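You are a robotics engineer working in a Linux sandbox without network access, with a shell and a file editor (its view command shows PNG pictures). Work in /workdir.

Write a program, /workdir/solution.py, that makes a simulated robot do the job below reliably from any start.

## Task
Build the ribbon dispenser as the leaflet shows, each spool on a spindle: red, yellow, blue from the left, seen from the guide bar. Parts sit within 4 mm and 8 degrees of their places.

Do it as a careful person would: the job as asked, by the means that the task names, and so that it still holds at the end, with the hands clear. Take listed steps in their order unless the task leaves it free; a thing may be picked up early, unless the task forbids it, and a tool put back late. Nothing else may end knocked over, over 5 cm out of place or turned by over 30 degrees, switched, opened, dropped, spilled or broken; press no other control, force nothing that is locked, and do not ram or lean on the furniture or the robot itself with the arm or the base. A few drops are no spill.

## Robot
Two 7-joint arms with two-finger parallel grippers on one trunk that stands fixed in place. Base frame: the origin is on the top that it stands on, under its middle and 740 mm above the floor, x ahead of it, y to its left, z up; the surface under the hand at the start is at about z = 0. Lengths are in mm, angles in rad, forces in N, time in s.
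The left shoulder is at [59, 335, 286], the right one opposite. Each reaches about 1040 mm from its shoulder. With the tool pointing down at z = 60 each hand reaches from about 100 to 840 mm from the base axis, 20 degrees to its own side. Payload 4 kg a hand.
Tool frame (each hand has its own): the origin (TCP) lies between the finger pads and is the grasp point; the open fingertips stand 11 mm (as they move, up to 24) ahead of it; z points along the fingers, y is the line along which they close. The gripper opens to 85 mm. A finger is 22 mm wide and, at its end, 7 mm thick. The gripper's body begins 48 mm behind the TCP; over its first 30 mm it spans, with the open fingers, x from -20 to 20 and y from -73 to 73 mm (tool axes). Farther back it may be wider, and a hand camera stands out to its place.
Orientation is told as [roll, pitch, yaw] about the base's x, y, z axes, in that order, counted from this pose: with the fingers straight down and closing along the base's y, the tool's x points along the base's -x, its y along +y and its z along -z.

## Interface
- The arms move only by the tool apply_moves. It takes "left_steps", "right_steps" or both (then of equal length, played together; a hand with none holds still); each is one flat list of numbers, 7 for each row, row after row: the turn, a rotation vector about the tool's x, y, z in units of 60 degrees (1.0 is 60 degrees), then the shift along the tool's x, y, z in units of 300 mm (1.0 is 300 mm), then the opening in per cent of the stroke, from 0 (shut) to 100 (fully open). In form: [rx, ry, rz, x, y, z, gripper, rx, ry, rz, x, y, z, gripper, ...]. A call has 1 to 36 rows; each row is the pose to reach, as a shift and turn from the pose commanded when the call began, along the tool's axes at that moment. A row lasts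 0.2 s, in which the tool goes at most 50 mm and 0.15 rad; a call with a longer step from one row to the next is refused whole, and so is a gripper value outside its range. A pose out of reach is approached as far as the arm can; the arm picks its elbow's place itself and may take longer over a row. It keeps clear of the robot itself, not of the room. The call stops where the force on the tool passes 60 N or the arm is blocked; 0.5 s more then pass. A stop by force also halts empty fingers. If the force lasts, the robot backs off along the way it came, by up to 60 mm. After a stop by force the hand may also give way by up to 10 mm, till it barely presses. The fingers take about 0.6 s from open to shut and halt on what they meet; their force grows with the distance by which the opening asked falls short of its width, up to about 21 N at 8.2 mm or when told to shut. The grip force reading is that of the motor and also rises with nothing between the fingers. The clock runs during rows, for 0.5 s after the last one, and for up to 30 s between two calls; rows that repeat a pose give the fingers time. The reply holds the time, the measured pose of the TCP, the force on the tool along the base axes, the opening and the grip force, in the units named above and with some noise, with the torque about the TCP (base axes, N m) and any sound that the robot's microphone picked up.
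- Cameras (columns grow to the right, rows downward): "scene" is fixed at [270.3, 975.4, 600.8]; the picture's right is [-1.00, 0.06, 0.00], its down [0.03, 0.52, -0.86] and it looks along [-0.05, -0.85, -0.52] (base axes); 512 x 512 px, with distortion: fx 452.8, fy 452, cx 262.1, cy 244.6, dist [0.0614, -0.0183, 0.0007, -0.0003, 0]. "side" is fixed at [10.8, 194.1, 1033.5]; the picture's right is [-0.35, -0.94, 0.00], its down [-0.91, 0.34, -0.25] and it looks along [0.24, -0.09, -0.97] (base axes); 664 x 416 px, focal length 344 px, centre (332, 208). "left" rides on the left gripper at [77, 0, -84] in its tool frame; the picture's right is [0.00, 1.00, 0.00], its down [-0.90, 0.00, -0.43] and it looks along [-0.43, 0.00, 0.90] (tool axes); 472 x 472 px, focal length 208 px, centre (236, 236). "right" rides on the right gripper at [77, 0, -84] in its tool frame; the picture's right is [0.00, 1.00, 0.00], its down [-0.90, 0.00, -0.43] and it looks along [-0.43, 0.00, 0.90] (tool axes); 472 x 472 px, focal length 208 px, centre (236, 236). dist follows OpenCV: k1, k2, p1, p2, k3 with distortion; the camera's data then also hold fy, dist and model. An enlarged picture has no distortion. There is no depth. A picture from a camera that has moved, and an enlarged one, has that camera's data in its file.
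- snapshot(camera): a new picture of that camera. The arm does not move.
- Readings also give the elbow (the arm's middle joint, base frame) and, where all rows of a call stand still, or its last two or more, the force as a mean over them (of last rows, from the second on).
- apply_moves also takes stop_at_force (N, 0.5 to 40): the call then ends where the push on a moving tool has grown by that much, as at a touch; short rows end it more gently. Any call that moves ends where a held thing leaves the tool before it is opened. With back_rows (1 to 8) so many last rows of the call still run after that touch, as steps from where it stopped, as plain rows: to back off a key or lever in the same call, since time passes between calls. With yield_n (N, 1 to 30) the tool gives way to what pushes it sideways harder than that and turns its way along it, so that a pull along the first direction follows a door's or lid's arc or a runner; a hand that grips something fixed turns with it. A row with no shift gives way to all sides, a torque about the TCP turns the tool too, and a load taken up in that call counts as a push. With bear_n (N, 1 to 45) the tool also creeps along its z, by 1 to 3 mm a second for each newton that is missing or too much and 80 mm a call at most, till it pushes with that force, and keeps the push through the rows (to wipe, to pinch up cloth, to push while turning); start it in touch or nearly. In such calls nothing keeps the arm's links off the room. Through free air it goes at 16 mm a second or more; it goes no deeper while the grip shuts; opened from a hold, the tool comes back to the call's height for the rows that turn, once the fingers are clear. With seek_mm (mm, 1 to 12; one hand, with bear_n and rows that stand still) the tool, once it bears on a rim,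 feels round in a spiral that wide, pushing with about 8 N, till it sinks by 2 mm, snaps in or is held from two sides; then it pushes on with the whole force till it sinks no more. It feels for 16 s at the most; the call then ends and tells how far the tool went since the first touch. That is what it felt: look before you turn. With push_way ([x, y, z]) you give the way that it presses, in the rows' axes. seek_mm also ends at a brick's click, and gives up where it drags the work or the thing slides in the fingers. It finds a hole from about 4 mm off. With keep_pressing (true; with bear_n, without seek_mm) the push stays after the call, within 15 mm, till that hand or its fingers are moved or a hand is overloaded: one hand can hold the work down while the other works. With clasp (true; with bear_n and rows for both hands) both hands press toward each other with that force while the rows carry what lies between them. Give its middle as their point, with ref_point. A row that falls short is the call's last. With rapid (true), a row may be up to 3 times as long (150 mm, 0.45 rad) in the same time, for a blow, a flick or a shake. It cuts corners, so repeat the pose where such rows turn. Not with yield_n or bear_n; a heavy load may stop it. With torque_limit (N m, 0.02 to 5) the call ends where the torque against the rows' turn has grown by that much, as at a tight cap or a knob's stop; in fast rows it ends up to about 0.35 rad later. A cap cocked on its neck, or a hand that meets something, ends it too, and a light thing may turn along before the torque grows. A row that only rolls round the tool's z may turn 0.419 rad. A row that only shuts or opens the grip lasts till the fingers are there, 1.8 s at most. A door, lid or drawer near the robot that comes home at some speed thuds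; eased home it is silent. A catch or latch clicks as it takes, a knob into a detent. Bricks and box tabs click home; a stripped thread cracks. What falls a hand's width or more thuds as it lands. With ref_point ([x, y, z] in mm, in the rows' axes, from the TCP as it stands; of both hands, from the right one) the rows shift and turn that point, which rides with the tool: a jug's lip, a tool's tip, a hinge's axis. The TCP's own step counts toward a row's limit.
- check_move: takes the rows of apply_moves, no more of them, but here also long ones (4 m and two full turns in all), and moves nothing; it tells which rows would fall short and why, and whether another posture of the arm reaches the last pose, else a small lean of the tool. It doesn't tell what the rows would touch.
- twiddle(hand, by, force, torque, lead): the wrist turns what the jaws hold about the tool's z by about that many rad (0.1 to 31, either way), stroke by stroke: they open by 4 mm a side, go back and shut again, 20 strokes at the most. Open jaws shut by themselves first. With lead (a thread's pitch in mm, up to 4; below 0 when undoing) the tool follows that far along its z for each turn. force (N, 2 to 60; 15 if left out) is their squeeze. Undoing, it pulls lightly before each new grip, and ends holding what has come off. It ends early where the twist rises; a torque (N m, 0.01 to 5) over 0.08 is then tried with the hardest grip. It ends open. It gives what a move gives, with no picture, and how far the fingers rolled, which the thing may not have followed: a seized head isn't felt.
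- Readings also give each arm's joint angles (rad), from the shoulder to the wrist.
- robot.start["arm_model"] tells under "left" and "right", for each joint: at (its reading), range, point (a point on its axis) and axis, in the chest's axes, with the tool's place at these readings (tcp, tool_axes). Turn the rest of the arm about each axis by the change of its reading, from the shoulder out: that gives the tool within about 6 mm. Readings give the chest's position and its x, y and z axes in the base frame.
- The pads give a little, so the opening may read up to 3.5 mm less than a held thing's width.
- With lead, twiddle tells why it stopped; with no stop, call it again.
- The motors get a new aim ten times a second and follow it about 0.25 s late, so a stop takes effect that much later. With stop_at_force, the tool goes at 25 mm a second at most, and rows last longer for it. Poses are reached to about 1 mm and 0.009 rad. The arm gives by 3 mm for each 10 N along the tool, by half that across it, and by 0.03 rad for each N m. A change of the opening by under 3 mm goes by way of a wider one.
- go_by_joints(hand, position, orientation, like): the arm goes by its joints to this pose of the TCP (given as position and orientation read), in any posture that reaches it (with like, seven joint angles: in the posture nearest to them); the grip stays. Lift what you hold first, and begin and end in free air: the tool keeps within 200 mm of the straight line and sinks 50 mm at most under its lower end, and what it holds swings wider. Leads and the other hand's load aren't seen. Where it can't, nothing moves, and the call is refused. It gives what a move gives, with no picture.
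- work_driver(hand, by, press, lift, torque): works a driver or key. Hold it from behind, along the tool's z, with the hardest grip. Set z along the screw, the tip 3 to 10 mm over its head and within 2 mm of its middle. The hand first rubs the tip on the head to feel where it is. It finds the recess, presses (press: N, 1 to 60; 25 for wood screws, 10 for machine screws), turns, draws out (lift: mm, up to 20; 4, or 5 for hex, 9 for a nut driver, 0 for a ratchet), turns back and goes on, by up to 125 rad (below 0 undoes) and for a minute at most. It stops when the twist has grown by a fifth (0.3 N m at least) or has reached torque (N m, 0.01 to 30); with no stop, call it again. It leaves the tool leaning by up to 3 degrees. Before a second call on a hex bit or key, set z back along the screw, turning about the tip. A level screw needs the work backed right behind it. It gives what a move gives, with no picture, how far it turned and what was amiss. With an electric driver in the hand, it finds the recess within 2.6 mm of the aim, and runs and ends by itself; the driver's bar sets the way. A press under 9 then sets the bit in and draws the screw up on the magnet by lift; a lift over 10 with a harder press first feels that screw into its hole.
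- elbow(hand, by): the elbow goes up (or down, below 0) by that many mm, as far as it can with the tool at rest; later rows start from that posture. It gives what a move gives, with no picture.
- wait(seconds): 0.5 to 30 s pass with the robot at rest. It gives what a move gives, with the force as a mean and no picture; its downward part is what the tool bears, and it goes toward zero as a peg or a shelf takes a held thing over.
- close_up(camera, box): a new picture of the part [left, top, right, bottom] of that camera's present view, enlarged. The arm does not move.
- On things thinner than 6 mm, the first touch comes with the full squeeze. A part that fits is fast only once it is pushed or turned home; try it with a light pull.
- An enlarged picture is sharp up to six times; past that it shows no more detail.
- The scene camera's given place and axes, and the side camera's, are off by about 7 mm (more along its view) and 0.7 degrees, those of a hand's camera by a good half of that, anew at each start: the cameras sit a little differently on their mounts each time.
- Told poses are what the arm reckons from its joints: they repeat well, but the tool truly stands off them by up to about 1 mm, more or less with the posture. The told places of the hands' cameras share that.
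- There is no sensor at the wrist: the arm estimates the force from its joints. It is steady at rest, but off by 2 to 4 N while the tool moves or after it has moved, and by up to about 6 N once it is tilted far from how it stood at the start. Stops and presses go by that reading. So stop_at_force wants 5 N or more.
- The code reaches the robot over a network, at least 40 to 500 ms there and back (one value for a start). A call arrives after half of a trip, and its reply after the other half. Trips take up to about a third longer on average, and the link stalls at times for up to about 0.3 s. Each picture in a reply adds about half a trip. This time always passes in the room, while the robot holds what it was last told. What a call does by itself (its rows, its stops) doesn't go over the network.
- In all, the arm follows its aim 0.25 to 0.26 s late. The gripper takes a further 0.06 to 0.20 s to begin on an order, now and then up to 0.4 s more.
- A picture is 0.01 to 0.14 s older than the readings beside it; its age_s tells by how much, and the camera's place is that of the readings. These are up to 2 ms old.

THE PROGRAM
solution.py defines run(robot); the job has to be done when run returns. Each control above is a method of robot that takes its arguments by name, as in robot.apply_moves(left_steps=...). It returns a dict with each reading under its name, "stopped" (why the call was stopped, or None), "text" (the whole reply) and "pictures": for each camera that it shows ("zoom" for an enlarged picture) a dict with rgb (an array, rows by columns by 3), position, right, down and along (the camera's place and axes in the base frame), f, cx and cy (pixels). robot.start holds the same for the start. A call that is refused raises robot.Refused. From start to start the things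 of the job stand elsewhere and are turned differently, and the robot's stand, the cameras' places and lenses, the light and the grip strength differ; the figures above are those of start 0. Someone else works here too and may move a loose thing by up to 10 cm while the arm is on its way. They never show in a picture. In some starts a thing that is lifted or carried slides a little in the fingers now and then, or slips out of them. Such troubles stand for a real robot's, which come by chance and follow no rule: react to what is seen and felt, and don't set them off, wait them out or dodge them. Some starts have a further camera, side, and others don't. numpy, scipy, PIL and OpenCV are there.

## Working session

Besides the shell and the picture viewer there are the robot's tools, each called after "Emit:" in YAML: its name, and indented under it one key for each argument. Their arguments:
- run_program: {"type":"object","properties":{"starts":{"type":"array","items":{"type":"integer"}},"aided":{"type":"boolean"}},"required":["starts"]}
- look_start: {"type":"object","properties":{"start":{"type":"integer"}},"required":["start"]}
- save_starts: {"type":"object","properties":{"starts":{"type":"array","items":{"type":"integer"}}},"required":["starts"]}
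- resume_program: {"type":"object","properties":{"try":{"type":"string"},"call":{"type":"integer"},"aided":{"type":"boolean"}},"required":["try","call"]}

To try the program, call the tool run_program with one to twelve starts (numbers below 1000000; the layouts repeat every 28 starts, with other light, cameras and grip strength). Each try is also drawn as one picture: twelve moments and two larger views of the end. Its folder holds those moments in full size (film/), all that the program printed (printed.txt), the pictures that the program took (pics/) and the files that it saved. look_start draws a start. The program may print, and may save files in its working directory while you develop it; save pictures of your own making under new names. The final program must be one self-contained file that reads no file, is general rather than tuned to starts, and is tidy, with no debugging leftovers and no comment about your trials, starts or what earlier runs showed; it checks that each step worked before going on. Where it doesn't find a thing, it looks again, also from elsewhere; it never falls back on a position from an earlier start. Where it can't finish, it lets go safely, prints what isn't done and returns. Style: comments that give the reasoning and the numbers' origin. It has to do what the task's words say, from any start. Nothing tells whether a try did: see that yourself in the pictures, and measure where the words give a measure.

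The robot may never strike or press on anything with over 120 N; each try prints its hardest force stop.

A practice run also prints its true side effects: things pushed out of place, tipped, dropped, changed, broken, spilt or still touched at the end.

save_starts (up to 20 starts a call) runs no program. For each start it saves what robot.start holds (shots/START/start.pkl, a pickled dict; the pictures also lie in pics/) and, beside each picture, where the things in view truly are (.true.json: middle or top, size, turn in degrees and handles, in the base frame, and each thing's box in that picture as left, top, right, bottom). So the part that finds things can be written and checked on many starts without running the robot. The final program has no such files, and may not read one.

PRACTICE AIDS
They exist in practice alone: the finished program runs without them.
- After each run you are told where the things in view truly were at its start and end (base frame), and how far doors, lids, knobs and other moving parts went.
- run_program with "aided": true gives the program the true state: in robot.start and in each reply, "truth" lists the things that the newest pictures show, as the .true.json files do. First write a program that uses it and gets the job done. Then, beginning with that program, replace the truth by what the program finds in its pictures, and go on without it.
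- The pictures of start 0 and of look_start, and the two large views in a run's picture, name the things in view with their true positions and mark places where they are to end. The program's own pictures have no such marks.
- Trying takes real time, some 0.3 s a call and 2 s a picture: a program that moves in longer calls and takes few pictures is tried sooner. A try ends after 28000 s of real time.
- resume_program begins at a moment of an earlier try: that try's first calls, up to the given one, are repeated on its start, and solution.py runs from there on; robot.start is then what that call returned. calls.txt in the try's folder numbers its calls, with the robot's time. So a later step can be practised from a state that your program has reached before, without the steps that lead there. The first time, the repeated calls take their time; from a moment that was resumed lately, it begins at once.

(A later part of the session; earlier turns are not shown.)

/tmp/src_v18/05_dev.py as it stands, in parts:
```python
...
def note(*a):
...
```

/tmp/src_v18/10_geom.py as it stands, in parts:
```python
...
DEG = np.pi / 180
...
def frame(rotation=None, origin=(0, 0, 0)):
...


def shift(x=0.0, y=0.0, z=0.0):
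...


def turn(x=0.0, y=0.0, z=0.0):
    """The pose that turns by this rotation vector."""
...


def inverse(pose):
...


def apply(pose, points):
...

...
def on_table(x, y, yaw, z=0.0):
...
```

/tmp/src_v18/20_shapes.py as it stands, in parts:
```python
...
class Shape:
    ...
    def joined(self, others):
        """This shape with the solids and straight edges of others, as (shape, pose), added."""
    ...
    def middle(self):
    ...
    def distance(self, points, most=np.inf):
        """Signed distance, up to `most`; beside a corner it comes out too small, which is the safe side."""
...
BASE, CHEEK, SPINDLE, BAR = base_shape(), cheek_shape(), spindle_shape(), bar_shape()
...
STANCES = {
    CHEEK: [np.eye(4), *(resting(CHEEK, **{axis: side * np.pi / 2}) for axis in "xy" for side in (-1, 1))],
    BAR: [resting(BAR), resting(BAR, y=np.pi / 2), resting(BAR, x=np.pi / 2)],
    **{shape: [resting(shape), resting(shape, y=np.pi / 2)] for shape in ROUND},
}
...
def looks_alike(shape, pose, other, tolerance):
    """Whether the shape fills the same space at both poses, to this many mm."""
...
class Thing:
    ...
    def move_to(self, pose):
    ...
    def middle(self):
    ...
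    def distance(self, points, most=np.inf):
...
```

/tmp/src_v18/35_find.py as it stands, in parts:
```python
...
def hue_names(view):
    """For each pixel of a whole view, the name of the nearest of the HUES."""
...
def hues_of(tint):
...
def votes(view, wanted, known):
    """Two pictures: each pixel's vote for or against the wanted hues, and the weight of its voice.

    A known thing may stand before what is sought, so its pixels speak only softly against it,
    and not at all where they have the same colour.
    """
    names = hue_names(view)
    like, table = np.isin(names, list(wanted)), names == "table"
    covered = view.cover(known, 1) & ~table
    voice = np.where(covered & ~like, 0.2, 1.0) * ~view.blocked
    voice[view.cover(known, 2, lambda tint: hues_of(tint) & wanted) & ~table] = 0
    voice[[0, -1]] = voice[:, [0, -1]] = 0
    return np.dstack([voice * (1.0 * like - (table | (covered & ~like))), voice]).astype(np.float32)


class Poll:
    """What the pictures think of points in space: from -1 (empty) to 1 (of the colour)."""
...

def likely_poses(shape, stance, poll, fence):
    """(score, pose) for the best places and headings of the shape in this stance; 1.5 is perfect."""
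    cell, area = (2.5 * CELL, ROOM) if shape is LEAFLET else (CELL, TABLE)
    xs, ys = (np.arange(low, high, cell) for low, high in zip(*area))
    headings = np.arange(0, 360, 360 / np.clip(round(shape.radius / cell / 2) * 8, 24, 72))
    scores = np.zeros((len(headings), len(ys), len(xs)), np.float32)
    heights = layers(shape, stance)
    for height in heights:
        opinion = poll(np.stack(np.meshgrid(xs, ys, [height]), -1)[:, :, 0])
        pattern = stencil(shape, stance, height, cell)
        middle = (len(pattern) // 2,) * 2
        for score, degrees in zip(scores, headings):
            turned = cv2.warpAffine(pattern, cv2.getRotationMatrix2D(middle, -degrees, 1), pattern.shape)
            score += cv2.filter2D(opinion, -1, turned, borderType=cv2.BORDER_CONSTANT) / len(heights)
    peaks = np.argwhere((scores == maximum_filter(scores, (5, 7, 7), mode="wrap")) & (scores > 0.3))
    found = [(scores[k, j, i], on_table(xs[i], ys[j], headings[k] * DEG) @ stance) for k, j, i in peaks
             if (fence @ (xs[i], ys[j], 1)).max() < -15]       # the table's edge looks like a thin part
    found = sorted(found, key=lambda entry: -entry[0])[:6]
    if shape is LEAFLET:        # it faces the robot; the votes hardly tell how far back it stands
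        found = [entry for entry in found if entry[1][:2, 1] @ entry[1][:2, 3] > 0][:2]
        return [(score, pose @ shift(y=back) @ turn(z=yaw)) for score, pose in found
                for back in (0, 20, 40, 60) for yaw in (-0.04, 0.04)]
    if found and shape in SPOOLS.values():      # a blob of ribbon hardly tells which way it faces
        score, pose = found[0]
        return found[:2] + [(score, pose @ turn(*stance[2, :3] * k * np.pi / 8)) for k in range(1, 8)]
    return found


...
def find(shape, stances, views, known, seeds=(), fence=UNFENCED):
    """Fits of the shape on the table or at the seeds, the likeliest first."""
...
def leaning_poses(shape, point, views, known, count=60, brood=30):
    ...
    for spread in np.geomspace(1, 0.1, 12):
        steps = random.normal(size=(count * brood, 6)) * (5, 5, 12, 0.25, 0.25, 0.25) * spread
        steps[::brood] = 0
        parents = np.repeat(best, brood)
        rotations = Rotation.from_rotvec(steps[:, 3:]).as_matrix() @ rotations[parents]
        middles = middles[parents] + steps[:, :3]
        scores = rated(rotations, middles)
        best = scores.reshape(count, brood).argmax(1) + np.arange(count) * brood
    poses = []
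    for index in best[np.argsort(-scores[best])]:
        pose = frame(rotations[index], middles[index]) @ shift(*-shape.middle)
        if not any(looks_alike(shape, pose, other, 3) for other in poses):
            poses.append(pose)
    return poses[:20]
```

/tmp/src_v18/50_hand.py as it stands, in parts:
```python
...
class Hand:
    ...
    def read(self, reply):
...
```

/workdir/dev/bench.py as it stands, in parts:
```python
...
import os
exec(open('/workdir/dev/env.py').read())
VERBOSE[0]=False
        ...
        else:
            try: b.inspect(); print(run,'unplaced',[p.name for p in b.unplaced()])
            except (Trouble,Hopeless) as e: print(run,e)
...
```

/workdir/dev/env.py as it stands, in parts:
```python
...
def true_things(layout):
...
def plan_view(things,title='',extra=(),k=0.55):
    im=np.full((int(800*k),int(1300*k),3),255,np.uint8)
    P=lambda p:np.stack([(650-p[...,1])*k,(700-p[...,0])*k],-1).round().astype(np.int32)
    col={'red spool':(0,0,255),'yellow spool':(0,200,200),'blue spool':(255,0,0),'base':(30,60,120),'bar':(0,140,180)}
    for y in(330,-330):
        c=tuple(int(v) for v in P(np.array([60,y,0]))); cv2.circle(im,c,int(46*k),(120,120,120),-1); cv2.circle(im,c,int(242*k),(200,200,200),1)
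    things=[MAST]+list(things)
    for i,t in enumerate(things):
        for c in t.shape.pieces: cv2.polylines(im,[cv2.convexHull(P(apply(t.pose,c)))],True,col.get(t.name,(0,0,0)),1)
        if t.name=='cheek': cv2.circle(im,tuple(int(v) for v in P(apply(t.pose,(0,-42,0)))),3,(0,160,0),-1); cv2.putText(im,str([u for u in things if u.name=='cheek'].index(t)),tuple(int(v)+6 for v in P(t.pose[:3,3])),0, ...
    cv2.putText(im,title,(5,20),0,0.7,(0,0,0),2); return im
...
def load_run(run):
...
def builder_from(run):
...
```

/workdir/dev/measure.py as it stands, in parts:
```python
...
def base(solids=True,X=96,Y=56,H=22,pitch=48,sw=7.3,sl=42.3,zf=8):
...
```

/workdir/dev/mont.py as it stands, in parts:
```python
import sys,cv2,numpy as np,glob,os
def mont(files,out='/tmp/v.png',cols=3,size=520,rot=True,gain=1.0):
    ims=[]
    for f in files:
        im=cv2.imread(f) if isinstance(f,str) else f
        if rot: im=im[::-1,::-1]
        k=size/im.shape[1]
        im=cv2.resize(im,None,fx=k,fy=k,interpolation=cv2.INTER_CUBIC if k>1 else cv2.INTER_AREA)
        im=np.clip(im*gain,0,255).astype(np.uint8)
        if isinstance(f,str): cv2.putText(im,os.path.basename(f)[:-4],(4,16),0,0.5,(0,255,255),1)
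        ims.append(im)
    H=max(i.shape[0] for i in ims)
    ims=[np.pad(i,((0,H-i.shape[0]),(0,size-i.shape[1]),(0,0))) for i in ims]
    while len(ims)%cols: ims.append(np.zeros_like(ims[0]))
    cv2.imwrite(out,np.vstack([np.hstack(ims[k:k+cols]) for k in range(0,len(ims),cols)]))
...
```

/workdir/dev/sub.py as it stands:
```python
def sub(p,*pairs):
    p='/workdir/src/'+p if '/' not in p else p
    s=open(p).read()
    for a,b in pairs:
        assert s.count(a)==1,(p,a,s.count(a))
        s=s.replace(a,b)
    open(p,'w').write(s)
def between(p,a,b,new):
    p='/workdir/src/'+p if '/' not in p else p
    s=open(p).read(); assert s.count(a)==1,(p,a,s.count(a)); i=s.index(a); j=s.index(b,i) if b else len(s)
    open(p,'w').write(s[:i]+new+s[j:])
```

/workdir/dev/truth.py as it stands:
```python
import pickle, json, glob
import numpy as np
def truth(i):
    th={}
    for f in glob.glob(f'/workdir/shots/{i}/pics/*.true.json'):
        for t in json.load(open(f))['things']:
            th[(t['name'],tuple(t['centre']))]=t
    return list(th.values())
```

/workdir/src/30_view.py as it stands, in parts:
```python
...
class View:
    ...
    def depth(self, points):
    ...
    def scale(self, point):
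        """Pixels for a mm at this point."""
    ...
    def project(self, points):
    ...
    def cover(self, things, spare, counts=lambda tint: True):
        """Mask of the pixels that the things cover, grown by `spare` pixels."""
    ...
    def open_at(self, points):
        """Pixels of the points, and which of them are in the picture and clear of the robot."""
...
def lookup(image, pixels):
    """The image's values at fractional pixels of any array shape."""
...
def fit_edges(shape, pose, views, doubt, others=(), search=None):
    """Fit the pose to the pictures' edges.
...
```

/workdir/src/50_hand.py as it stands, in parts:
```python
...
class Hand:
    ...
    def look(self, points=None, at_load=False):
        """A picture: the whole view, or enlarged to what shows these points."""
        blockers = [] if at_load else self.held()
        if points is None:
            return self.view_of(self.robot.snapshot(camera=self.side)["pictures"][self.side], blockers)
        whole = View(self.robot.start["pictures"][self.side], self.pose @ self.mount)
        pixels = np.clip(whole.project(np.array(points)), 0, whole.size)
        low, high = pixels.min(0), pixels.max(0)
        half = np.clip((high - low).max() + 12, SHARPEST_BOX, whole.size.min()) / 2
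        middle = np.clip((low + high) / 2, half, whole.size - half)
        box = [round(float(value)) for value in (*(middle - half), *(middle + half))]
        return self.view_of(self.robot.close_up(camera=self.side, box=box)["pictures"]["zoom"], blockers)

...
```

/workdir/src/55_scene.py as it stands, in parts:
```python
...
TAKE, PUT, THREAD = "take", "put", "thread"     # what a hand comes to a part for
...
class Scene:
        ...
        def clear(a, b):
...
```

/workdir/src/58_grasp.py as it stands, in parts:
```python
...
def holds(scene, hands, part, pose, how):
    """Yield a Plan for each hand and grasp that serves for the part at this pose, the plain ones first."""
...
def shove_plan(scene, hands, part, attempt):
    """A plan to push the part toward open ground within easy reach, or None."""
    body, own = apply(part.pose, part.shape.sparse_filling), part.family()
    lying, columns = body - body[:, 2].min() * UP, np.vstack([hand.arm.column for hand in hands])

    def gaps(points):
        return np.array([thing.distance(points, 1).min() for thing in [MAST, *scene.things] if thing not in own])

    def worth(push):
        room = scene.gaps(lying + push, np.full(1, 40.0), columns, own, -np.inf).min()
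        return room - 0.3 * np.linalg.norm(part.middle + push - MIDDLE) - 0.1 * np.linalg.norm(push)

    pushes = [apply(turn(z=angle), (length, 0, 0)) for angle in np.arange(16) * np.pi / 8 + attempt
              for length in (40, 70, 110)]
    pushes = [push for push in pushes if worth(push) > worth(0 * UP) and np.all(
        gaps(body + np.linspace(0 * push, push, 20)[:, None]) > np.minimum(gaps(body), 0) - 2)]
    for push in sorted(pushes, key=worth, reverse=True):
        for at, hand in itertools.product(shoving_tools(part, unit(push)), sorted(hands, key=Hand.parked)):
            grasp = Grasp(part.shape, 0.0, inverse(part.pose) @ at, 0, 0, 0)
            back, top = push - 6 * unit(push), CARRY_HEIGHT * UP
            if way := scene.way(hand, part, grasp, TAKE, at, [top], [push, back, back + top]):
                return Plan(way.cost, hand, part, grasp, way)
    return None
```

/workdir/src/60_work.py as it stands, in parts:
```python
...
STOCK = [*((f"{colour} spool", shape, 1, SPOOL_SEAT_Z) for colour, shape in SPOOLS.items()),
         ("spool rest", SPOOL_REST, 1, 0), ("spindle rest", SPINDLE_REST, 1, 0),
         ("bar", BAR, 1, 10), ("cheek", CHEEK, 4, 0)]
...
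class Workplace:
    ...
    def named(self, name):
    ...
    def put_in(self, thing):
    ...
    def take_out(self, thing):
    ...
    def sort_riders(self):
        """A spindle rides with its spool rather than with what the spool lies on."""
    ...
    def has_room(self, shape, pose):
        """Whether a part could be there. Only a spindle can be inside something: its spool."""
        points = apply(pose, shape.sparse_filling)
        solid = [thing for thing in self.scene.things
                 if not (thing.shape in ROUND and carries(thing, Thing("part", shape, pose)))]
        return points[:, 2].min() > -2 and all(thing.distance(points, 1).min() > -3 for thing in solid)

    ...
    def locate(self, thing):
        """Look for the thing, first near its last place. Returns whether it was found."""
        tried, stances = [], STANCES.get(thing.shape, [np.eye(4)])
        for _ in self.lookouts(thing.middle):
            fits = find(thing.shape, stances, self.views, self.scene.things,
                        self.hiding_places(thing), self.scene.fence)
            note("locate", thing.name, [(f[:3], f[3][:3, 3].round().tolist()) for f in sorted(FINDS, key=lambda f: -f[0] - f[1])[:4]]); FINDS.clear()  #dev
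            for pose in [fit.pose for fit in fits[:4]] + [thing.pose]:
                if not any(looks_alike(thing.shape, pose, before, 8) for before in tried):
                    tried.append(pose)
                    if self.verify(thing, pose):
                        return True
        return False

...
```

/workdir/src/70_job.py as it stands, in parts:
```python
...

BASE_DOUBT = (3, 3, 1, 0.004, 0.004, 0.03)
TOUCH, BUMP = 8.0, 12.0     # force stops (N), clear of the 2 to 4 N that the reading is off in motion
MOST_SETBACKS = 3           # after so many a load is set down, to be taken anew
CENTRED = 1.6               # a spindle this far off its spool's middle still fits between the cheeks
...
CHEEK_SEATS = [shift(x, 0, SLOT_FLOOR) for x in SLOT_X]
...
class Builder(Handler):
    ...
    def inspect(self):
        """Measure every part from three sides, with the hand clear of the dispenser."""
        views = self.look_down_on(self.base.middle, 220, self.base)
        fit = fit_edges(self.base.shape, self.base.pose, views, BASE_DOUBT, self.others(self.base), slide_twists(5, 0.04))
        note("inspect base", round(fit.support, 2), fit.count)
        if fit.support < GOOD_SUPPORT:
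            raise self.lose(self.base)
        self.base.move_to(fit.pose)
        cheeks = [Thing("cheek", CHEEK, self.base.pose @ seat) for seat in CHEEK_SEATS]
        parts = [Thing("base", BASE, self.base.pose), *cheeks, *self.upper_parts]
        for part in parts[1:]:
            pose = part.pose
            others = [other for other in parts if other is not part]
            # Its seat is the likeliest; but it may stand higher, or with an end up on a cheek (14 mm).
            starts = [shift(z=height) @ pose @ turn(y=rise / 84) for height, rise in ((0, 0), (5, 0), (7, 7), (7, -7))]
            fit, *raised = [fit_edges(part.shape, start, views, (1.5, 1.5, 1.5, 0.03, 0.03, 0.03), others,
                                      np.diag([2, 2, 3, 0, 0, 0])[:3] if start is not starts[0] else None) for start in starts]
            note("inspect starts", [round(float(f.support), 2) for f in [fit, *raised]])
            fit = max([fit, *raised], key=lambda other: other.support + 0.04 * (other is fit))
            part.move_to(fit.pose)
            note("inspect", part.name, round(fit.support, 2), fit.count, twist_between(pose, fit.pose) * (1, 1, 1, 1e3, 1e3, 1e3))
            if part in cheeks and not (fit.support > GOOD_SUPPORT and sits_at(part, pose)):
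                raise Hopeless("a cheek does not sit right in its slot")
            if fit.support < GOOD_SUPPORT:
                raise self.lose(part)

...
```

View /workdir/runs/018_start8/film.png

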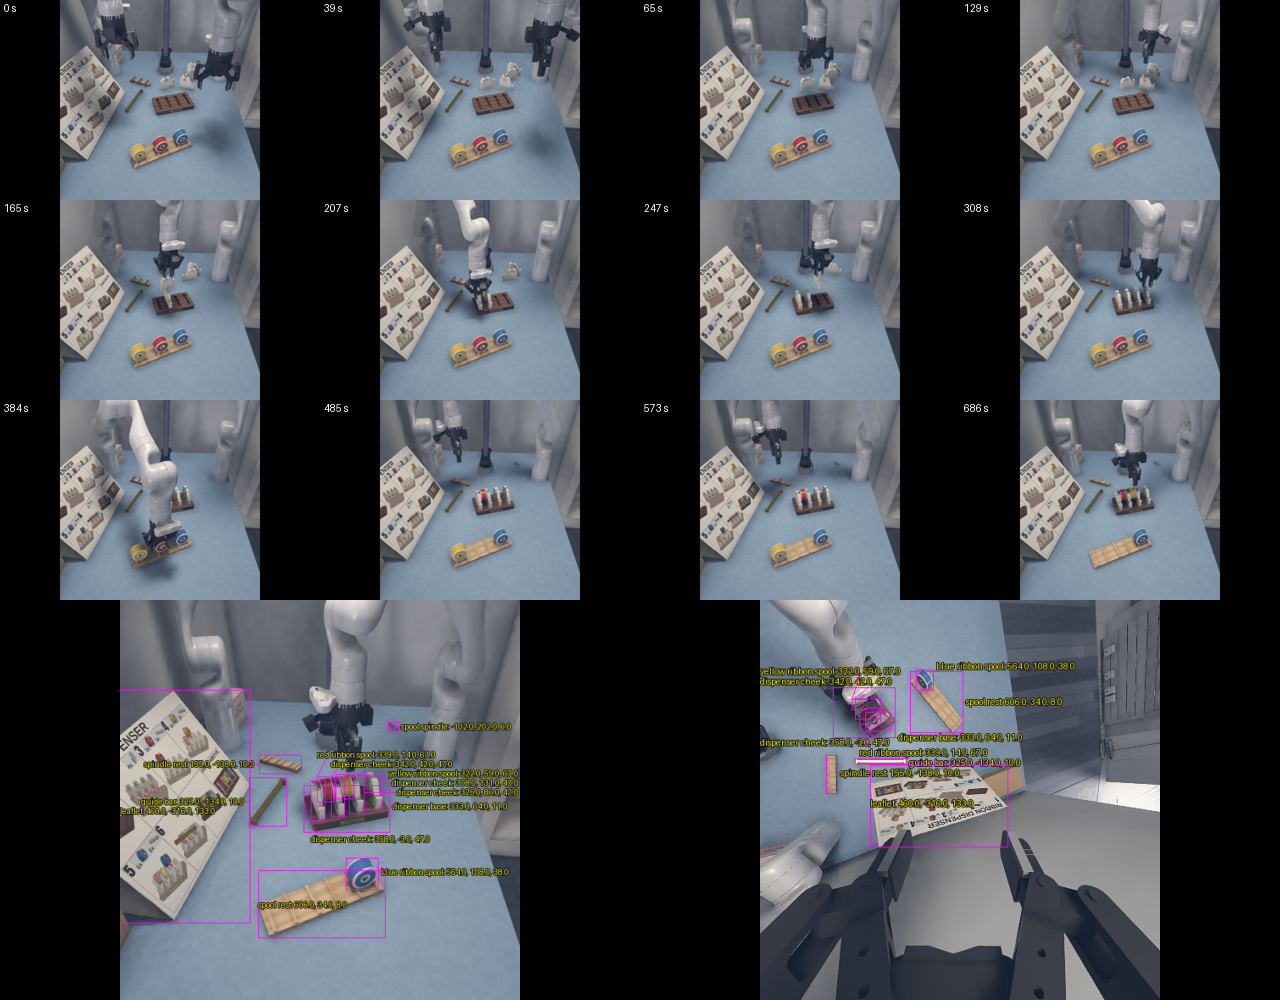

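```bash
cd /workdir; grep -h "verify" runs/01[5678]*/notes.txt | sed 's/  */ /g; s/\[ /[/g' | cut -c1-75 | awk '{ if ($3=="free") printf "   free %s %s\n",$4,$5; else printf "\n%s",$0 }' | grep -v '^$' | cut -c1-100 | sort -k3,3 -s | grep spindle; cat > /tmp/t6.py <<'E'
exec(open('/workdir/dev/env.py').read())
log,st,H,views,things=load_run('018_start8')
p=np.array([-102,202,6.]); ims=[]
for v in views:
    if v.index>197 and log[v.index][0]=='snapshot':
        px,s=v.open_at(p[None])
        if s[0] and v.depth(p)>50:
            c=px[0].round().astype(int); im=cv2.copyMakeBorder(np.ascontiguousarray(v.rgb[:,:,::-1]),30,30,30,30,0)[c[1]:c[1]+60,c[0]:c[0]+60]
            im=cv2.resize(im,(240,240),interpolation=cv2.INTER_CUBIC); cv2.putText(im,f'{v.index+1} {v.scale(p):.2f}',(3,15),0,.5,(0,255,255)); ims.append(im)
print(len(ims)); cv2.imwrite('/tmp/v.png',np.hstack(ims[:7]))
E
python3 /tmp/t6.py
```

```text
[283] verify spindle 0.77 501 [428.2 -31.4 6.12] [-3.38 -1.02 0.06 0.29 0.0   free 0.85 500
[602] verify spindle 0.24 112 [257.03 77.13 21.58] [-0.97 -3.66 0.09 0.04 0   free 0.38 367
[611] verify spindle 0.78 195 [185.41 -5.41 27.29] [-5.98 -5.14 -0.51 0.32    free 0.42 211
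[629] verify spindle 0.25 475 [-93.89 -174.99 4.87] [-0.88 3.09 -1.13 0.02    free 0.51 133
[638] verify spindle 0.3 466 [-93.66 -247.56 5.13] [-0.8 -1.21 -0.82 0.29 -   free 0.31 159
[659] verify spindle 0.34 482 [-94.76 -155.5 3.75] [-0.82 -5.78 -1.78 0.06    free 0. 0
[668] verify spindle 0.17 397 [-94.24 -316.79 5.04] [-0.84 -3.44 -0.66 -0.0   free 0.13 445
[683] verify spindle 0.23 481 [-94.7 -32.65 3.78] [-0.56 1.69 -1.59 -0.13 -   free 0.22 313
[692] verify spindle 0.29 467 [-94.98 -125.33 2.93] [-0.87 -1.11 -2.29 0.03   free 0.31 159
[707] verify spindle 0.31 324 [-94.14 -374.46 5.07] [0.24 -3.93 -0.29 -0.27   free 0.18 361
[737] verify spindle 0.27 415 [605.63 -326.64 21.55] [-6.65 -2.19 0.01 -0.2   free 0.34 613
[746] verify spindle 0.13 461 [652.61 -472.67 5.72] [-2.62 0.43 -0.13 -0. 0   free 0. 27
[338] verify spindle 0.75 515 [562.17 -212.71 19.76] [-3.48 -0.27 -0.72 -0.   free 0.79 512
[562] verify spindle 0.89 515 [473.74 -230.79 20.04] [5.17 0.12 -0.3 -0.5 -
[744] verify spindle 0.74 519 [473.75 -229.53 20.23] [-3.08 -0.84 -0.12 -0.   free 0.69 509
[1006] verify spindle 0.53 516 [479.64 -228.59 20.63] [-1.05 -0.08 0.39 -0.   free 0.72 516
[1043] verify spindle 0.77 514 [517.87 -221.43 19.78] [-3.35 -0.2 -0.75 0.8   free 0.77 514
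[408] verify spindle 0.77 515 [336.59 17.88 19.52] [1. 0.55 -1.11 0.5 0.25    free 0.72 510
[1142] verify spindle 0.86 520 [336.38 18.16 20.13] [6.5 3.9 0.46 -1.28 -0.
[374] verify spindle 0.39 325 [341.51 400.41 21.72] [-3.93 7.99 0.23 -0.28    free 0.41 437
[383] verify spindle 0.33 239 [333.18 369.46 37.29] [-1.71 -6.25 -0.22 0.01   free 0.44 315
[398] verify spindle 0.37 364 [342.74 400.47 21.01] [-0.09 -0.81 -0.44 -0.3   free 0.7 171
[450] verify spindle 0.4 453 [610.1 -325.62 21.5 ] [-3.79 0.43 -0.02 0.08 -   free 0.36 596
[552] verify spindle 0.84 516 [132.97 -58.82 20.56] [1.57 -0.42 0.34 0.18 -   free 0.89 503
[215] verify spindle 0.38 374 [245.82 -117.15 21.19] [4.48 0.9 -0.3 0.77 -0   free 0.46 469
[224] verify spindle 0.18 577 [135.91 -179.57 131.41] [-3.53 3.01 0.22 0.01   free 0.56 93
[245] verify spindle 0.69 271 [258.24 -119.52 5.78] [-1.49 -0.63 -0.38 0.06   free 0.73 199
4
```

View /tmp/v.png

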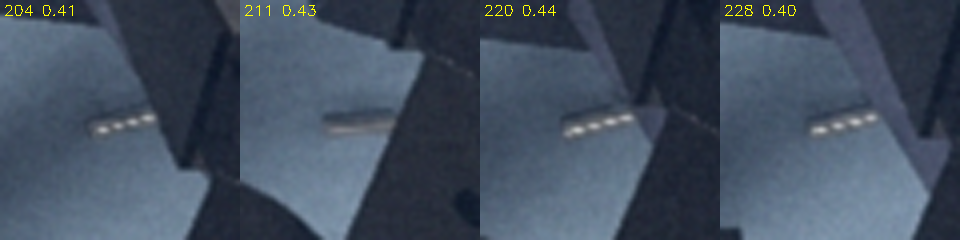

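```bash
cd /workdir; cat > /tmp/t7.py <<'E'
exec(open('/workdir/dev/env.py').read())
log,st,H,views,things=load_run('018_start8')
print((st['fence']@(-102,202,1)).max())
p=np.array([-102,202,6.]); ims=[]
hull=st['fence']
for v in views:
    if v.index+1 in(211,228,3,9):
        im=cv2.resize(np.ascontiguousarray(v.rgb[:,:,::-1]),None,fx=1.5,fy=1.5,interpolation=cv2.INTER_CUBIC)
        g=np.mgrid[-300:1000:2.,-900:900:2.].reshape(2,-1).T; d=(g@hull[:,:2].T+hull[:,2]).max(1); g=g[np.abs(d)<1]
        px,s=v.open_at(np.c_[g,0*g[:,0]])
        for u,w in px[s]*1.5: im[int(w),int(u)]=(0,255,0)
        ims.append(im)
cv2.imwrite('/tmp/v.png',np.vstack([np.hstack(ims[:2]),np.hstack(ims[2:4])]))
E
python3 /tmp/t7.py
```

```text
-111.45842894972048Traceback (most recent call last):
  File "/tmp/t7.py", line 13, in <module>
    cv2.imwrite('/tmp/v.png',np.vstack([np.hstack(ims[:2]),np.hstack(ims[2:4])]))
                                                           ~~~~~~~~~^^^^^^^^^^
    return _nx.concatenate(arrs, 1, dtype=dtype, casting=casting)
           ~~~~~~~~~~~~~~~^^^^^^^^^^^^^^^^^^^^^^^^^^^^^^^^^^^^^^^
ValueError: need at least one array to concatenate
```

View /tmp/v.png

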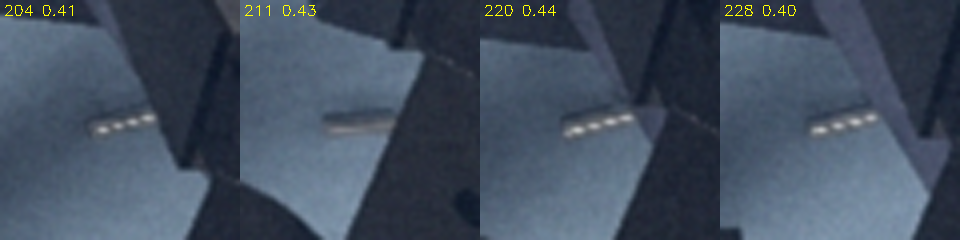

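```bash
cd /workdir; cat > /tmp/e3.py <<'E'
exec(open('/workdir/dev/sub.py').read())
sub('35_find.py',
('''    found = sorted(found, key=lambda entry: -entry[0])[:6]
''','''    found = distinct(shape, sorted(found, key=lambda entry: -entry[0]), 6, 5)
'''),
('''def likely_poses(shape, stance, poll, fence):''','''def distinct(shape, entries, tolerance, most):
    """The first so many (score, pose) entries that do not look like an earlier one."""
    kept = []
    for score, pose in entries:
        if len(kept) < most and not any(looks_alike(shape, pose, other, tolerance) for _, other in kept):
            kept.append((score, pose))
    return kept


def likely_poses(shape, stance, poll, fence):'''),
('''    poses = []
    for index in best[np.argsort(-scores[best])]:
        pose = frame(rotations[index], middles[index]) @ shift(*-shape.middle)
        if not any(looks_alike(shape, pose, other, 3) for other in poses):
            poses.append(pose)
    return poses[:20]
''','''    found = [(scores[k], frame(rotations[k], middles[k]) @ shift(*-shape.middle)) for k in best[np.argsort(-scores[best])]]
    return [pose for _, pose in distinct(shape, found, 3, 20)]
'''),
('''    voice[view.cover(known, 2, lambda tint: hues_of(tint) & wanted) & ~table] = 0
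''','''    glinting = {"brass"} if "white" in wanted else set()
    voice[view.cover(known, 2, lambda tint: hues_of(tint) & (wanted | glinting)) & ~table] = 0
'''))
sub('60_work.py',
('''            for pose in [fit.pose for fit in fits[:4]] + [thing.pose]:
''','''            for _, pose in distinct(thing.shape, [(fit, fit.pose) for fit in fits], 8, 4) + [(None, thing.pose)]:
'''),
('''        points = apply(pose, shape.sparse_filling)
        solid =''','''        points = apply(pose, shape.filling)
        solid ='''))
E
python3 /tmp/e3.py; cat > /tmp/t8.py <<'E'
exec(open('/workdir/dev/env.py').read())
log,st,H,views,things=load_run('018_start8')
b=builder_from('018_start8'); b.base.shape=BASE.joined([(CHEEK,s) for s in CHEEK_SEATS]); b.free_slots=[]
false=min(b.named('spindle'),key=lambda t:t.middle[0]); b.take_out(false)
print('room',b.has_room(SPINDLE,false.pose))
y=b.named('yellow spool')[0]; b.sort_riders(); b.take_out(y)
r=b.named('spool rest')[0]
tt=true_things(8); b.put_in([t for t in tt if t.name=='yellow spool'][0])
for end in (206,230,236):
    vs=[v for v in views if 197<v.index<end and log[v.index][0]=='snapshot']
    FINDS.clear(); fits=find(SPINDLE,STANCES[SPINDLE],vs,b.scene.things,[],b.scene.fence)
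    print(end,len(vs),[(f[:3],f[3][:3,3].round().tolist()) for f in sorted(FINDS,key=lambda f:-f[0]-f[1])[:5]])
for yaw in range(0,180,30):
    part=Thing('spindle',SPINDLE,on_table(-102,202,yaw*DEG,6)); b.scene.things.append(part); t=time.time()
    print(yaw,[(p.hand.side,p.grasp.plain,round(p.cost,1)) for p in itertools.islice(holds(b.scene,b.hands,part,part.pose,TAKE),3)],time.time()-t)
    b.scene.things.pop()
E
OMP_NUM_THREADS=1 python3 /tmp/t8.py
```

```text
room True
206 3 [((1.03, 0.84, 68), [141.0, -136.0, 22.0]), ((1.01, 0.85, 66), [164.0, -139.0, 22.0]), ((0.92, 0.86, 63), [154.0, -137.0, 6.0]), ((0.65, 0.95, 19), [259.0, 111.0, 6.0]), ((0.58, 0.79, 39), [297.0, 11.0, 6.0])]
230 12 [((1.06, 0.76, 251), [149.0, -139.0, 22.0]), ((0.98, 0.8, 260), [154.0, -136.0, 6.0]), ((1.03, 0.73, 248), [155.0, -141.0, 21.0]), ((0.6, 0.84, 57), [262.0, 109.0, 6.0]), ((0.53, 0.78, 117), [298.0, 10.0, 6.0])]
236 15 [((1.04, 0.74, 318), [149.0, -139.0, 21.0]), ((1.02, 0.69, 316), [155.0, -142.0, 21.0]), ((0.94, 0.76, 330), [154.0, -137.0, 6.0]), ((0.59, 0.85, 80), [260.0, 112.0, 6.0]), ((0.57, 0.85, 91), [271.0, 83.0, 6.0])]
0 [('left', True, np.float64(2.1)), ('right', True, np.float64(1.6)), ('right', False, np.float64(3.6))] 0.6554844379425049
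30 [('left', True, np.float64(3.0)), ('right', True, np.float64(1.6)), ('right', False, np.float64(3.6))] 0.5952887535095215
60 [('left', True, np.float64(2.5)), ('right', True, np.float64(1.6)), ('right', False, np.float64(3.6))] 0.6802825927734375
90 [('left', True, np.float64(2.1)), ('right', True, np.float64(1.8)), ('right', False, np.float64(3.6))] 1.0581748485565186
120 [('left', True, np.float64(2.2)), ('right', True, np.float64(1.6)), ('left', False, np.float64(4.7))] 0.5204117298126221
150 [('left', True, np.float64(2.5)), ('right', True, np.float64(1.6)), ('left', False, np.float64(4.8))] 0.38263440132141113
```

```bash
cd /workdir; cat >> /tmp/t8.py <<'E'
E
cat > /tmp/t9.py <<'E'
exec(open('/workdir/dev/env.py').read())
log,st,H,views,things=load_run('018_start8')
false=min([t for t in things if t.name=='spindle'],key=lambda t:t.middle[0]); bar=[t for t in things if t.name=='bar'][0]
print(inverse(bar.pose)@false.pose, bar.distance(apply(false.pose,SPINDLE.filling),1).min())
col={'table':(90,60,30),'white':(255,255,255),'walnut':(30,50,110),'beech':(120,180,220),'brass':(0,160,200),'yellow':(0,255,255),'red':(0,0,255),'blue':(255,0,0)}
rows=[]
def crops(run,p,lo,hi):
    log,st,H,views,things=load_run(run); ims=[]
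    for v in views:
        if lo<v.index<hi and log[v.index][0]=='snapshot':
            px,s=v.open_at(p[None])
            if s[0] and v.depth(p)>50:
                c=px[0].round().astype(int); n=hue_names(v); h=np.zeros_like(v.rgb)
                for k,cc in col.items(): h[n==k]=cc
                h[v.blocked]//=3
                f=lambda a: cv2.resize(cv2.copyMakeBorder(np.ascontiguousarray(a),25,25,25,25,0)[c[1]:c[1]+50,c[0]:c[0]+50],(200,200),interpolation=cv2.INTER_NEAREST)
                ims.append(np.vstack([f(v.rgb[:,:,::-1]),f(h)]))
    return ims[:4]
ims=crops('018_start8',np.array([-102,202,6.]),197,1000)+crops('016_start13',np.array([428.2,-31.4,6]),266,285)
cv2.imwrite('/tmp/v.png',np.hstack(ims))
E
python3 /tmp/t9.py
```

```text
[[-1.   -0.   -0.   68.49]
 [ 0.   -1.    0.02  1.7 ]
 [-0.    0.02  1.   -3.52]
 [ 0.    0.    0.    1.  ]] -2.9752661723739493
```

View /tmp/v.png

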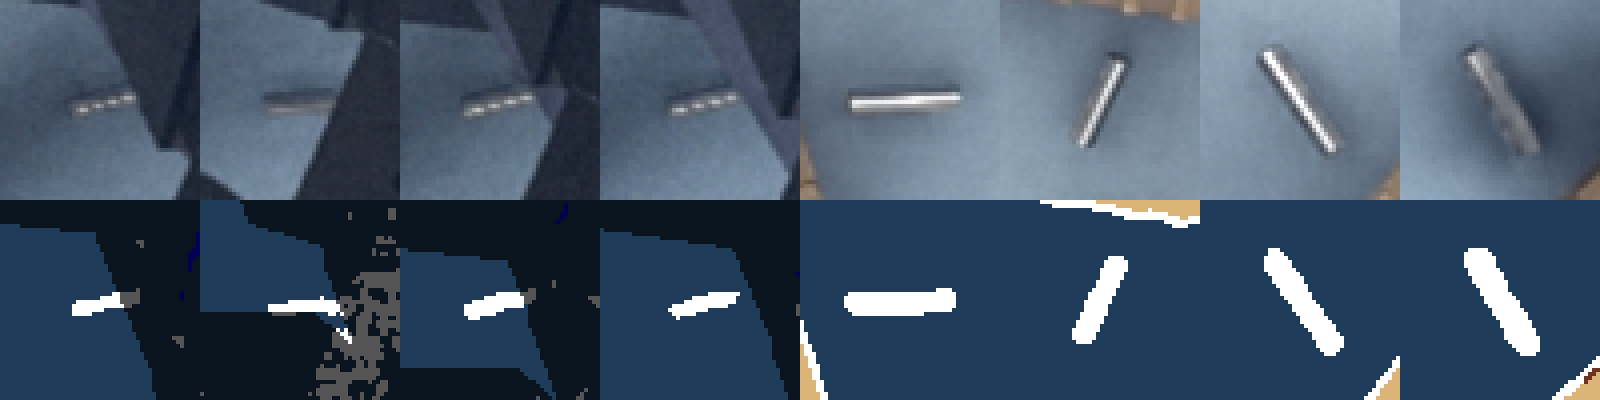

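```bash
cd /workdir; cat > /tmp/e4.py <<'E'
exec(open('/workdir/dev/sub.py').read())
sub('35_find.py',
('''    glinting = {"brass"} if "white" in wanted else set()
    voice[view.cover(known, 2, lambda tint: hues_of(tint) & (wanted | glinting)) & ~table] = 0
''','''    voice[view.cover(known, 2, lambda tint: hues_of(tint) & wanted) & ~table] = 0
    warm = ~(table | like | view.blocked)
    if "white" in wanted:       # as is the blur between the cold table and anything warm
        voice[like & (cv2.dilate(warm.astype(np.uint8), np.ones((5, 5), np.uint8)) > 0)] = 0
'''))
sub('60_work.py',
('''        return points[:, 2].min() > -2 and all(thing.distance(points, 1).min() > -3 for thing in solid)''',
'''        depths = [thing.distance(points, 1) for thing in solid]
        return points[:, 2].min() > -2 and all(depth.min() > -3 and np.mean(depth < 0) < 0.25 for depth in depths)'''))
E
python3 /tmp/e4.py; sed -i '/^for yaw/,$d' /tmp/t8.py; sed -i 's/^for end in/b.put_in([t for t in tt if t.name=="spindle" and np.linalg.norm(t.middle[:2]-(155,-138))<15][0])\nfor end in/' /tmp/t8.py; cat >> /tmp/t8.py <<'E'
poll=Poll(vs,'steel',b.scene.things)
g=np.mgrid[-130:-70:5.,175:230:5.]; print(poll(np.stack([g[0],g[1],0*g[0]+6],-1)))
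for v,bal in poll.ballots: print(v.index+1,lookup(bal,v.project(np.array([[-102,202,6.]]))),round(v.f/np.linalg.norm(v.eye-(-102,202,6)),2),v.depth(np.array([-102,202,6.])).round())
E
OMP_NUM_THREADS=1 python3 /tmp/t8.py
```

```text
room False
206 3 [((0.78, 0.73, 81), [242.0, -118.0, 21.0]), ((0.34, 0.95, 19), [259.0, 111.0, 6.0]), ((0.4, 0.81, 57), [262.0, -119.0, 6.0]), ((0.36, 0.79, 14), [-109.0, 193.0, 6.0]), ((0.31, 0.82, 34), [20.0, -304.0, 22.0])]
230 12 [((0.66, 0.68, 310), [246.0, -117.0, 22.0]), ((0.57, 0.72, 81), [-102.0, 198.0, 6.0]), ((0.47, 0.74, 143), [263.0, -119.0, 6.0]), ((0.36, 0.77, 235), [149.0, -139.0, 21.0]), ((0.34, 0.74, 127), [20.0, -304.0, 22.0])]
236 15 [((0.68, 0.66, 382), [246.0, -117.0, 22.0]), ((0.57, 0.72, 81), [-102.0, 198.0, 6.0]), ((0.5, 0.75, 181), [263.0, -119.0, 6.0]), ((0.37, 0.77, 316), [163.0, -141.0, 22.0]), ((0.34, 0.74, 127), [20.0, -304.0, 22.0])]
[[ 0.    0.    0.   -0.43 -0.69 -0.5  -0.81 -0.81 -0.71 -0.68 -0.73]
 [ 0.    0.   -0.67 -0.69 -0.69 -0.28 -0.41 -0.81 -0.73 -0.8  -0.87]
 [-0.07 -0.7  -0.7   0.48  0.75  0.4  -0.75 -0.85 -0.87 -0.87 -0.87]
 [-0.7  -0.7  -0.71 -0.35  0.82  0.82  0.14 -0.87 -0.87 -0.87 -0.87]
 [-0.7  -0.7  -0.82 -0.54  0.79  0.9   0.67 -0.88 -0.87 -0.87 -0.87]
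 [-0.72 -0.82 -0.85 -0.89  0.14  0.9   0.87  0.27 -0.87 -0.87 -0.87]
 [-0.83 -0.89 -0.91 -0.91 -0.59  0.71  0.9   0.8   0.1  -0.87 -0.87]
 [-0.91 -0.91 -0.91 -0.91 -0.9  -0.09  0.85  0.9   0.65 -0.66 -0.87]
 [-0.91 -0.91 -0.91 -0.91 -0.91 -0.84  0.07  0.9   0.81 -0.19 -0.87]
 [-0.91 -0.91 -0.91 -0.91 -0.91 -0.91 -0.68  0.28 -0.24 -0.83 -0.87]
 [-0.91 -0.91 -0.91 -0.91 -0.91 -0.91 -0.91 -0.91 -0.9  -0.89 -0.88]
 [-0.92 -0.91 -0.91 -0.91 -0.91 -0.91 -0.91 -0.91 -0.91 -0.9  -0.88]]
202 [[-0.  0.]] 0.42 194.0
204 [[1. 1.]] 0.35 503.0
206 [[-0.  0.]] 0.38 337.0
208 [[-0.  0.]] 0.37 293.0
211 [[1. 1.]] 0.33 488.0
214 [[-0.  0.]] 0.41 139.0
217 [[-0.  0.]] 0.44 159.0
220 [[1. 1.]] 0.36 468.0
223 [[-0.  0.]] 0.4 301.0
226 [[-0.  0.]] 0.37 329.0
228 [[1. 1.]] 0.34 514.0
230 [[-0.  0.]] 0.41 187.0
232 [[-0.  0.]] 0.35 159.0
234 [[0. 0.]] 0.29 564.0
236 [[-0.  0.]] 0.32 309.0
```

```bash
cd /workdir; python3 - <<'E'
exec(open('/workdir/dev/sub.py').read())
sub('58_grasp.py',('for push in sorted(pushes, key=worth, reverse=True):','for push in sorted(pushes, key=worth, reverse=True)[:20]:'))
E
sleep 420; ls /tmp/harvest | wc -l; cat /tmp/harvest.log
```

```text
17
```

```bash
cd /workdir; sleep 120; cat /tmp/harvest.log | head -30; export OMP_NUM_THREADS=1; V=1 python3 dev/bench.py inspect 018_start9 | cut -c1-120; V=1 python3 dev/bench.py inspect 017_start1 017_start12 017_start14 017_start17 017_start25 017_start5 018_start15 018_start16 018_start30 018_start32 | grep "starts\|unplaced\|not" | sed 's/inspect starts//' | tr '\n' ' ' | sed 's/unplaced/\n/g'
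```

```text
diverged 016_start0 49 470 2
AttributeError("'NoneType' object has no attribute 'log'") 016_start13 109 753 16
diverged 016_start7 97 175 16
017_start1 432 432 103
017_start12 386 386 99
017_start14 423 423 95
017_start17 390 390 101
017_start20 1198 1198 221
017_start25 357 357 90
017_start2 1100 1100 189
017_start4 458 458 88
017_start5 670 670 133
018_start10 134 134 23
018_start16 356 356 89
018_start15 413 413 98
018_start18 419 419 90
018_start30 399 399 102
018_start32 399 399 104
018_start48 365 365 97
TypeError("unsupported operand type(s) for *: 'int' and 'NoneType'") 018_start8 301 301 65
018_start9 532 532 135

real	21m37.006s
user	37m25.955s
sys	0m7.588s
018_start9 unplaced ['bar']
inspect base 0.92 2389
inspect starts [0.92, 0.92, 0.64, 0.52]
inspect cheek 0.92 524 [-0.18  0.16  0.19  4.4   4.93 -2.48]
inspect starts [0.84, 0.86, 0.65, 0.61]
inspect cheek 0.84 455 [-0.08  0.23  0.15  5.84 -2.31  0.84]
inspect starts [0.92, 0.93, 0.61, 0.61]
inspect cheek 0.92 447 [-0.07  0.09  0.06  1.22  1.24  0.92]
inspect starts [0.93, 0.94, 0.61, 0.73]
inspect cheek 0.93 491 [ 0.29  0.65  0.44  8.05 -3.87  5.81]
inspect starts [0.95, 0.96, 0.87, 0.65]
inspect red spool 0.95 755 [-1.33 -1.17 -0.85 -5.84  6.6  -4.87]
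inspect starts [0.9, 0.91, 0.92, 0.88]
inspect yellow spool 0.9 686 [-0.63  0.05 -0.61 -0.44  0.51 -1.28]
inspect starts [0.93, 0.93, 0.93, 0.93]
inspect blue spool 0.93 791 [ -0.47   0.2   -0.59   9.3  -10.38   3.11]
inspect starts [0.79, 0.8, 0.86, 0.79]
inspect bar 0.86 742 [  0.22   0.     7.85  48.34 -77.69   6.28]
018_start9 1 cases 3 s
017_start1 
 []  [0.92, 0.93, 0.7, 0.54]  [0.89, 0.9, 0.74, 0.63]  [0.91, 0.91, 0.58, 0.61]  [0.92, 0.92, 0.52, 0.6]  [0.89, 0.89, 0.93, 0.67]  [0.79, 0.93, 0.79, 0.92]  [0.86, 0.86, 0.65, 0.92]  [0.94, 0.92, 0.8, 0.75] 017_start12 
 []  [0.95, 0.95, 0.61, 0.48]  [0.9, 0.91, 0.64, 0.74]  [0.94, 0.93, 0.65, 0.68]  [0.95, 0.95, 0.51, 0.68]  [0.95, 0.95, 0.95, 0.94]  [0.91, 0.92, 0.84, 0.91]  [0.92, 0.92, 0.9, 0.88]  [0.99, 0.99, 0.82, 0.85] 017_start14 
 []  [0.96, 0.96, 0.61, 0.62]  [0.9, 0.89, 0.65, 0.6]  [0.89, 0.88, 0.72, 0.58]  [0.94, 0.94, 0.54, 0.6]  [0.89, 0.89, 0.68, 0.89]  [0.88, 0.88, 0.78, 0.69]  [0.89, 0.89, 0.77, 0.95]  [0.96, 0.96, 0.96, 0.96] 017_start17 
 []  [0.98, 0.97, 0.96, 0.61]  [0.91, 0.91, 0.77, 0.77]  [0.87, 0.87, 0.63, 0.59]  [0.9, 0.9, 0.49, 0.63]  [0.89, 0.89, 0.87, 0.93]  [0.91, 0.91, 0.89, 0.66]  [0.91, 0.91, 0.91, 0.65]  [0.96, 0.96, 0.96, 0.96] 017_start25 
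 []  [0.9, 0.91, 0.6, 0.53]  [0.85, 0.85, 0.71, 0.66]  [0.9, 0.9, 0.55, 0.6]  [0.92, 0.92, 0.55, 0.62]  [0.94, 0.94, 0.66, 0.75]  [0.86, 0.86, 0.83, 0.65]  [0.88, 0.88, 0.66, 0.8]  [0.92, 0.91, 0.73, 0.73] 017_start25 
 []  [0.92, 0.91, 0.6, 0.56]  [0.84, 0.85, 0.71, 0.59]  [0.92, 0.92, 0.56, 0.61]  [0.95, 0.95, 0.63, 0.7]  [0.94, 0.94, 0.72, 0.97]  [0.87, 0.88, 0.87, 0.88]  [0.87, 0.87, 0.69, 0.75]  [0.92, 0.92, 0.93, 0.92] 017_start5 
 []  [0.96, 0.96, 0.95, 0.46]  [0.86, 0.87, 0.68, 0.57]  [0.91, 0.91, 0.6, 0.62]  [0.92, 0.91, 0.56, 0.66]  [0.92, 0.93, 0.73, 0.63]  [0.93, 0.93, 0.92, 0.7]  [0.89, 0.89, 0.89, 0.91]  [0.93, 0.94, 0.93, 0.93] 018_start15 
 []  [0.91, 0.92, 0.56, 0.56]  [0.87, 0.87, 0.62, 0.7]  [0.89, 0.89, 0.69, 0.65]  [0.96, 0.95, 0.6, 0.66]  [0.93, 0.93, 0.82, 0.92]  [0.91, 0.9, 0.91, 0.68]  [0.87, 0.86, 0.89, 0.88]  [0.95, 0.95, 0.95, 0.95] 018_start16 
 []  [0.86, 0.86, 0.63, 0.48]  [0.84, 0.84, 0.58, 0.59]  [0.91, 0.9, 0.68, 0.7]  [0.9, 0.9, 0.7, 0.7]  [0.93, 0.93, 0.8, 0.84]  [0.9, 0.91, 0.67, 0.91]  [0.84, 0.84, 0.64, 0.71]  [0.94, 0.93, 0.8, 0.92] 018_start30 
 []  [0.94, 0.94, 0.78, 0.59]  [0.85, 0.85, 0.57, 0.6]  [0.93, 0.94, 0.62, 0.68]  [0.95, 0.95, 0.63, 0.7]  [0.93, 0.93, 0.94, 0.7]  [0.89, 0.89, 0.73, 0.91]  [0.93, 0.93, 0.68, 0.93]  [0.99, 0.99, 0.99, 0.99] 018_start32 
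 []  [0.9, 0.9, 0.7, 0.46]  [0.91, 0.92, 0.59, 0.7]  [0.93, 0.93, 0.63, 0.61]  [0.97, 0.96, 0.56, 0.72]  [0.75, 0.96, 0.77, 0.59]  [0.88, 0.77, 0.86, 0.67]  [0.9, 0.9, 0.66, 0.89]  [0.94, 0.94, 0.94, 0.94] 
```

```bash
cd /workdir; export OMP_NUM_THREADS=1; python3 - <<'E'
exec(open('/workdir/dev/sub.py').read())
between('70_job.py','''            # Its seat is the likeliest''','''            part.move_to(fit.pose)
            note("inspect"''','''            # Its seat is the likeliest; but it may stand higher, or with an end up on a cheek (14 mm).
            seated = fit_edges(part.shape, pose, views, SEAT_DOUBT, others)
            raised = [fit_edges(part.shape, shift(z=height) @ pose @ turn(y=rise / 84), views, SEAT_DOUBT, others,
                                np.diag([2, 2, 3, 0, 0, 0])[:3]) for height, rise in ((5, 0), (7, 7), (7, -7))]
            fit = max([seated, *raised], key=lambda fit: fit.support + 0.03 * (fit is seated))
''')
sub('70_job.py',('''BASE_DOUBT = (3, 3, 1, 0.004, 0.004, 0.03)
''','''BASE_DOUBT = (3, 3, 1, 0.004, 0.004, 0.03)
SEAT_DOUBT = (1.5, 1.5, 1.5, 0.03, 0.03, 0.03)
'''))
E
R="017_start1 017_start12 017_start14 017_start17 017_start25 017_start5 018_start15 018_start16 018_start30 018_start32 018_start9 018_start48 018_start18 017_start4"; (python3 dev/bench.py measure $R > /tmp/b_m.txt 2>&1 &) ; python3 dev/bench.py load $R > /tmp/b_l.txt 2>&1; sleep 20; sed 's/  */ /g; s/\[ /[/g' /tmp/b_m.txt | cut -c1-170 | head -70
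```

```text
017_start1 39 True True was [-2.83 -0.06 -0.48 0.27 -0.25 -0.69] | measure cheek 0.87 420 [-0.08 -0.33 0.05 0.6 0.22 -0.22]
017_start1 75 cases 25 s
017_start12 40 True True was [2.33 -0.05 -0.23 0.85 -0.59 0.7 ] | measure cheek 0.87 442 [-0.43 -0.34 0.01 0.98 1.09 0.63]
017_start12 72 cases 24 s
017_start14 68 cases 23 s
017_start17 72 cases 23 s
017_start25 66 cases 22 s
```

```bash
sed 's/  */ /g; s/\[ /[/g' /tmp/b_l.txt | cut -c1-170 | head -70
```

```text
017_start1 27 cases 8 s
017_start12 365 True True was [0.05 0.11 0.35 -0.08 -26.01 0.44] | load bar 0.98 255 [0.13 0.06 1.2 0.11 -14.14 0.99]
017_start12 26 cases 8 s
017_start14 181 True True was [0.09 -0.01 0.06 0.23 -2.37 -0.05] | load cheek 0.96 237 [-1.26 -0.12 -0.14 1.57 -25.86 1.23]
017_start14 26 cases 7 s
017_start17 372 True True was [0.01 -0. -0.01 0. 0.33 -0.09] | load bar 0.94 194 [0.14 -0.14 2.48 3.9 -12.62 -2.36]
017_start17 28 cases 8 s
017_start25 22 cases 6 s
017_start5 297 True True was [-0.63 -0.01 0.69 0.23 -31.95 -1.86] | load spindle 0.9 97 [-0.03 -0. 0.01 -0. -1.06 -0.04]
017_start5 649 True True was [0.06 -0.11 -0.91 -0.7 -0.49 0.38] | load bar 0.95 244 [0.21 -0.07 -0.13 -2.1 -2.83 -0.78]
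017_start5 42 cases 12 s
018_start15 186 True True was [-3.71 0.02 2.1 0.49 149.57 3.54] | load spindle 0.77 94 [-0.01 0.03 0.04 0.03 -0.8 0.15]
018_start15 26 cases 7 s
018_start16 174 True True was [0.86 0.46 17.95 -0.6 -75.46 1.69] | load red spool 0.86 271 [0.11 0.4 19.41 -0.73 -62.38 2.92]
018_start16 24 cases 8 s
018_start30 26 cases 8 s
018_start32 29 cases 10 s
018_start9 263 True True was [-2.72 0.61 5.83 -0.33 -160.45 6.82] | load spindle 0.83 81 [-0. 0.02 -0.03 0.01 0.44 0.09]
018_start9 283 True True was [-3.57 0.58 6.25 -0.32 -120.34 7.08] | load spindle 0.83 93 [-0.02 0.01 -0.03 0.01 0.34 0.07]
018_start9 317 True True was [-3.71 0.59 6.82 -0.27 -122.09 7.27] | load spindle 0.9 90 [-0.02 0. -0.01 0. 0.55 0.04]
018_start9 336 True True was [0.25 0.04 0.1 0.05 -66.08 1.53] | load spindle 0.9 86 [-0.03 0.01 -0.06 0.01 -1.03 0.07]
018_start9 370 True True was [-3.37 0.59 5.83 0.69 -165.1 4.54] | load spindle 0.71 101 [0.03 0. -0.04 0. -1.34 0. ]
018_start9 389 True True was [-4.4 0.54 5.83 -0.28 -37.43 4.36] | load spindle 0.76 92 [0.01 0.02 -0.05 0.01 -1.36 0.1 ]
018_start9 423 True True was [-3.43 0.62 7.52 -0.21 -233.39 9.41] | load spindle 0.86 83 [0.02 -0. 0.04 -0. -0.94 -0.04]
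018_start9 49 cases 16 s
018_start48 24 cases 7 s
018_start18 21 cases 6 s
017_start4 23 cases 7 s
```

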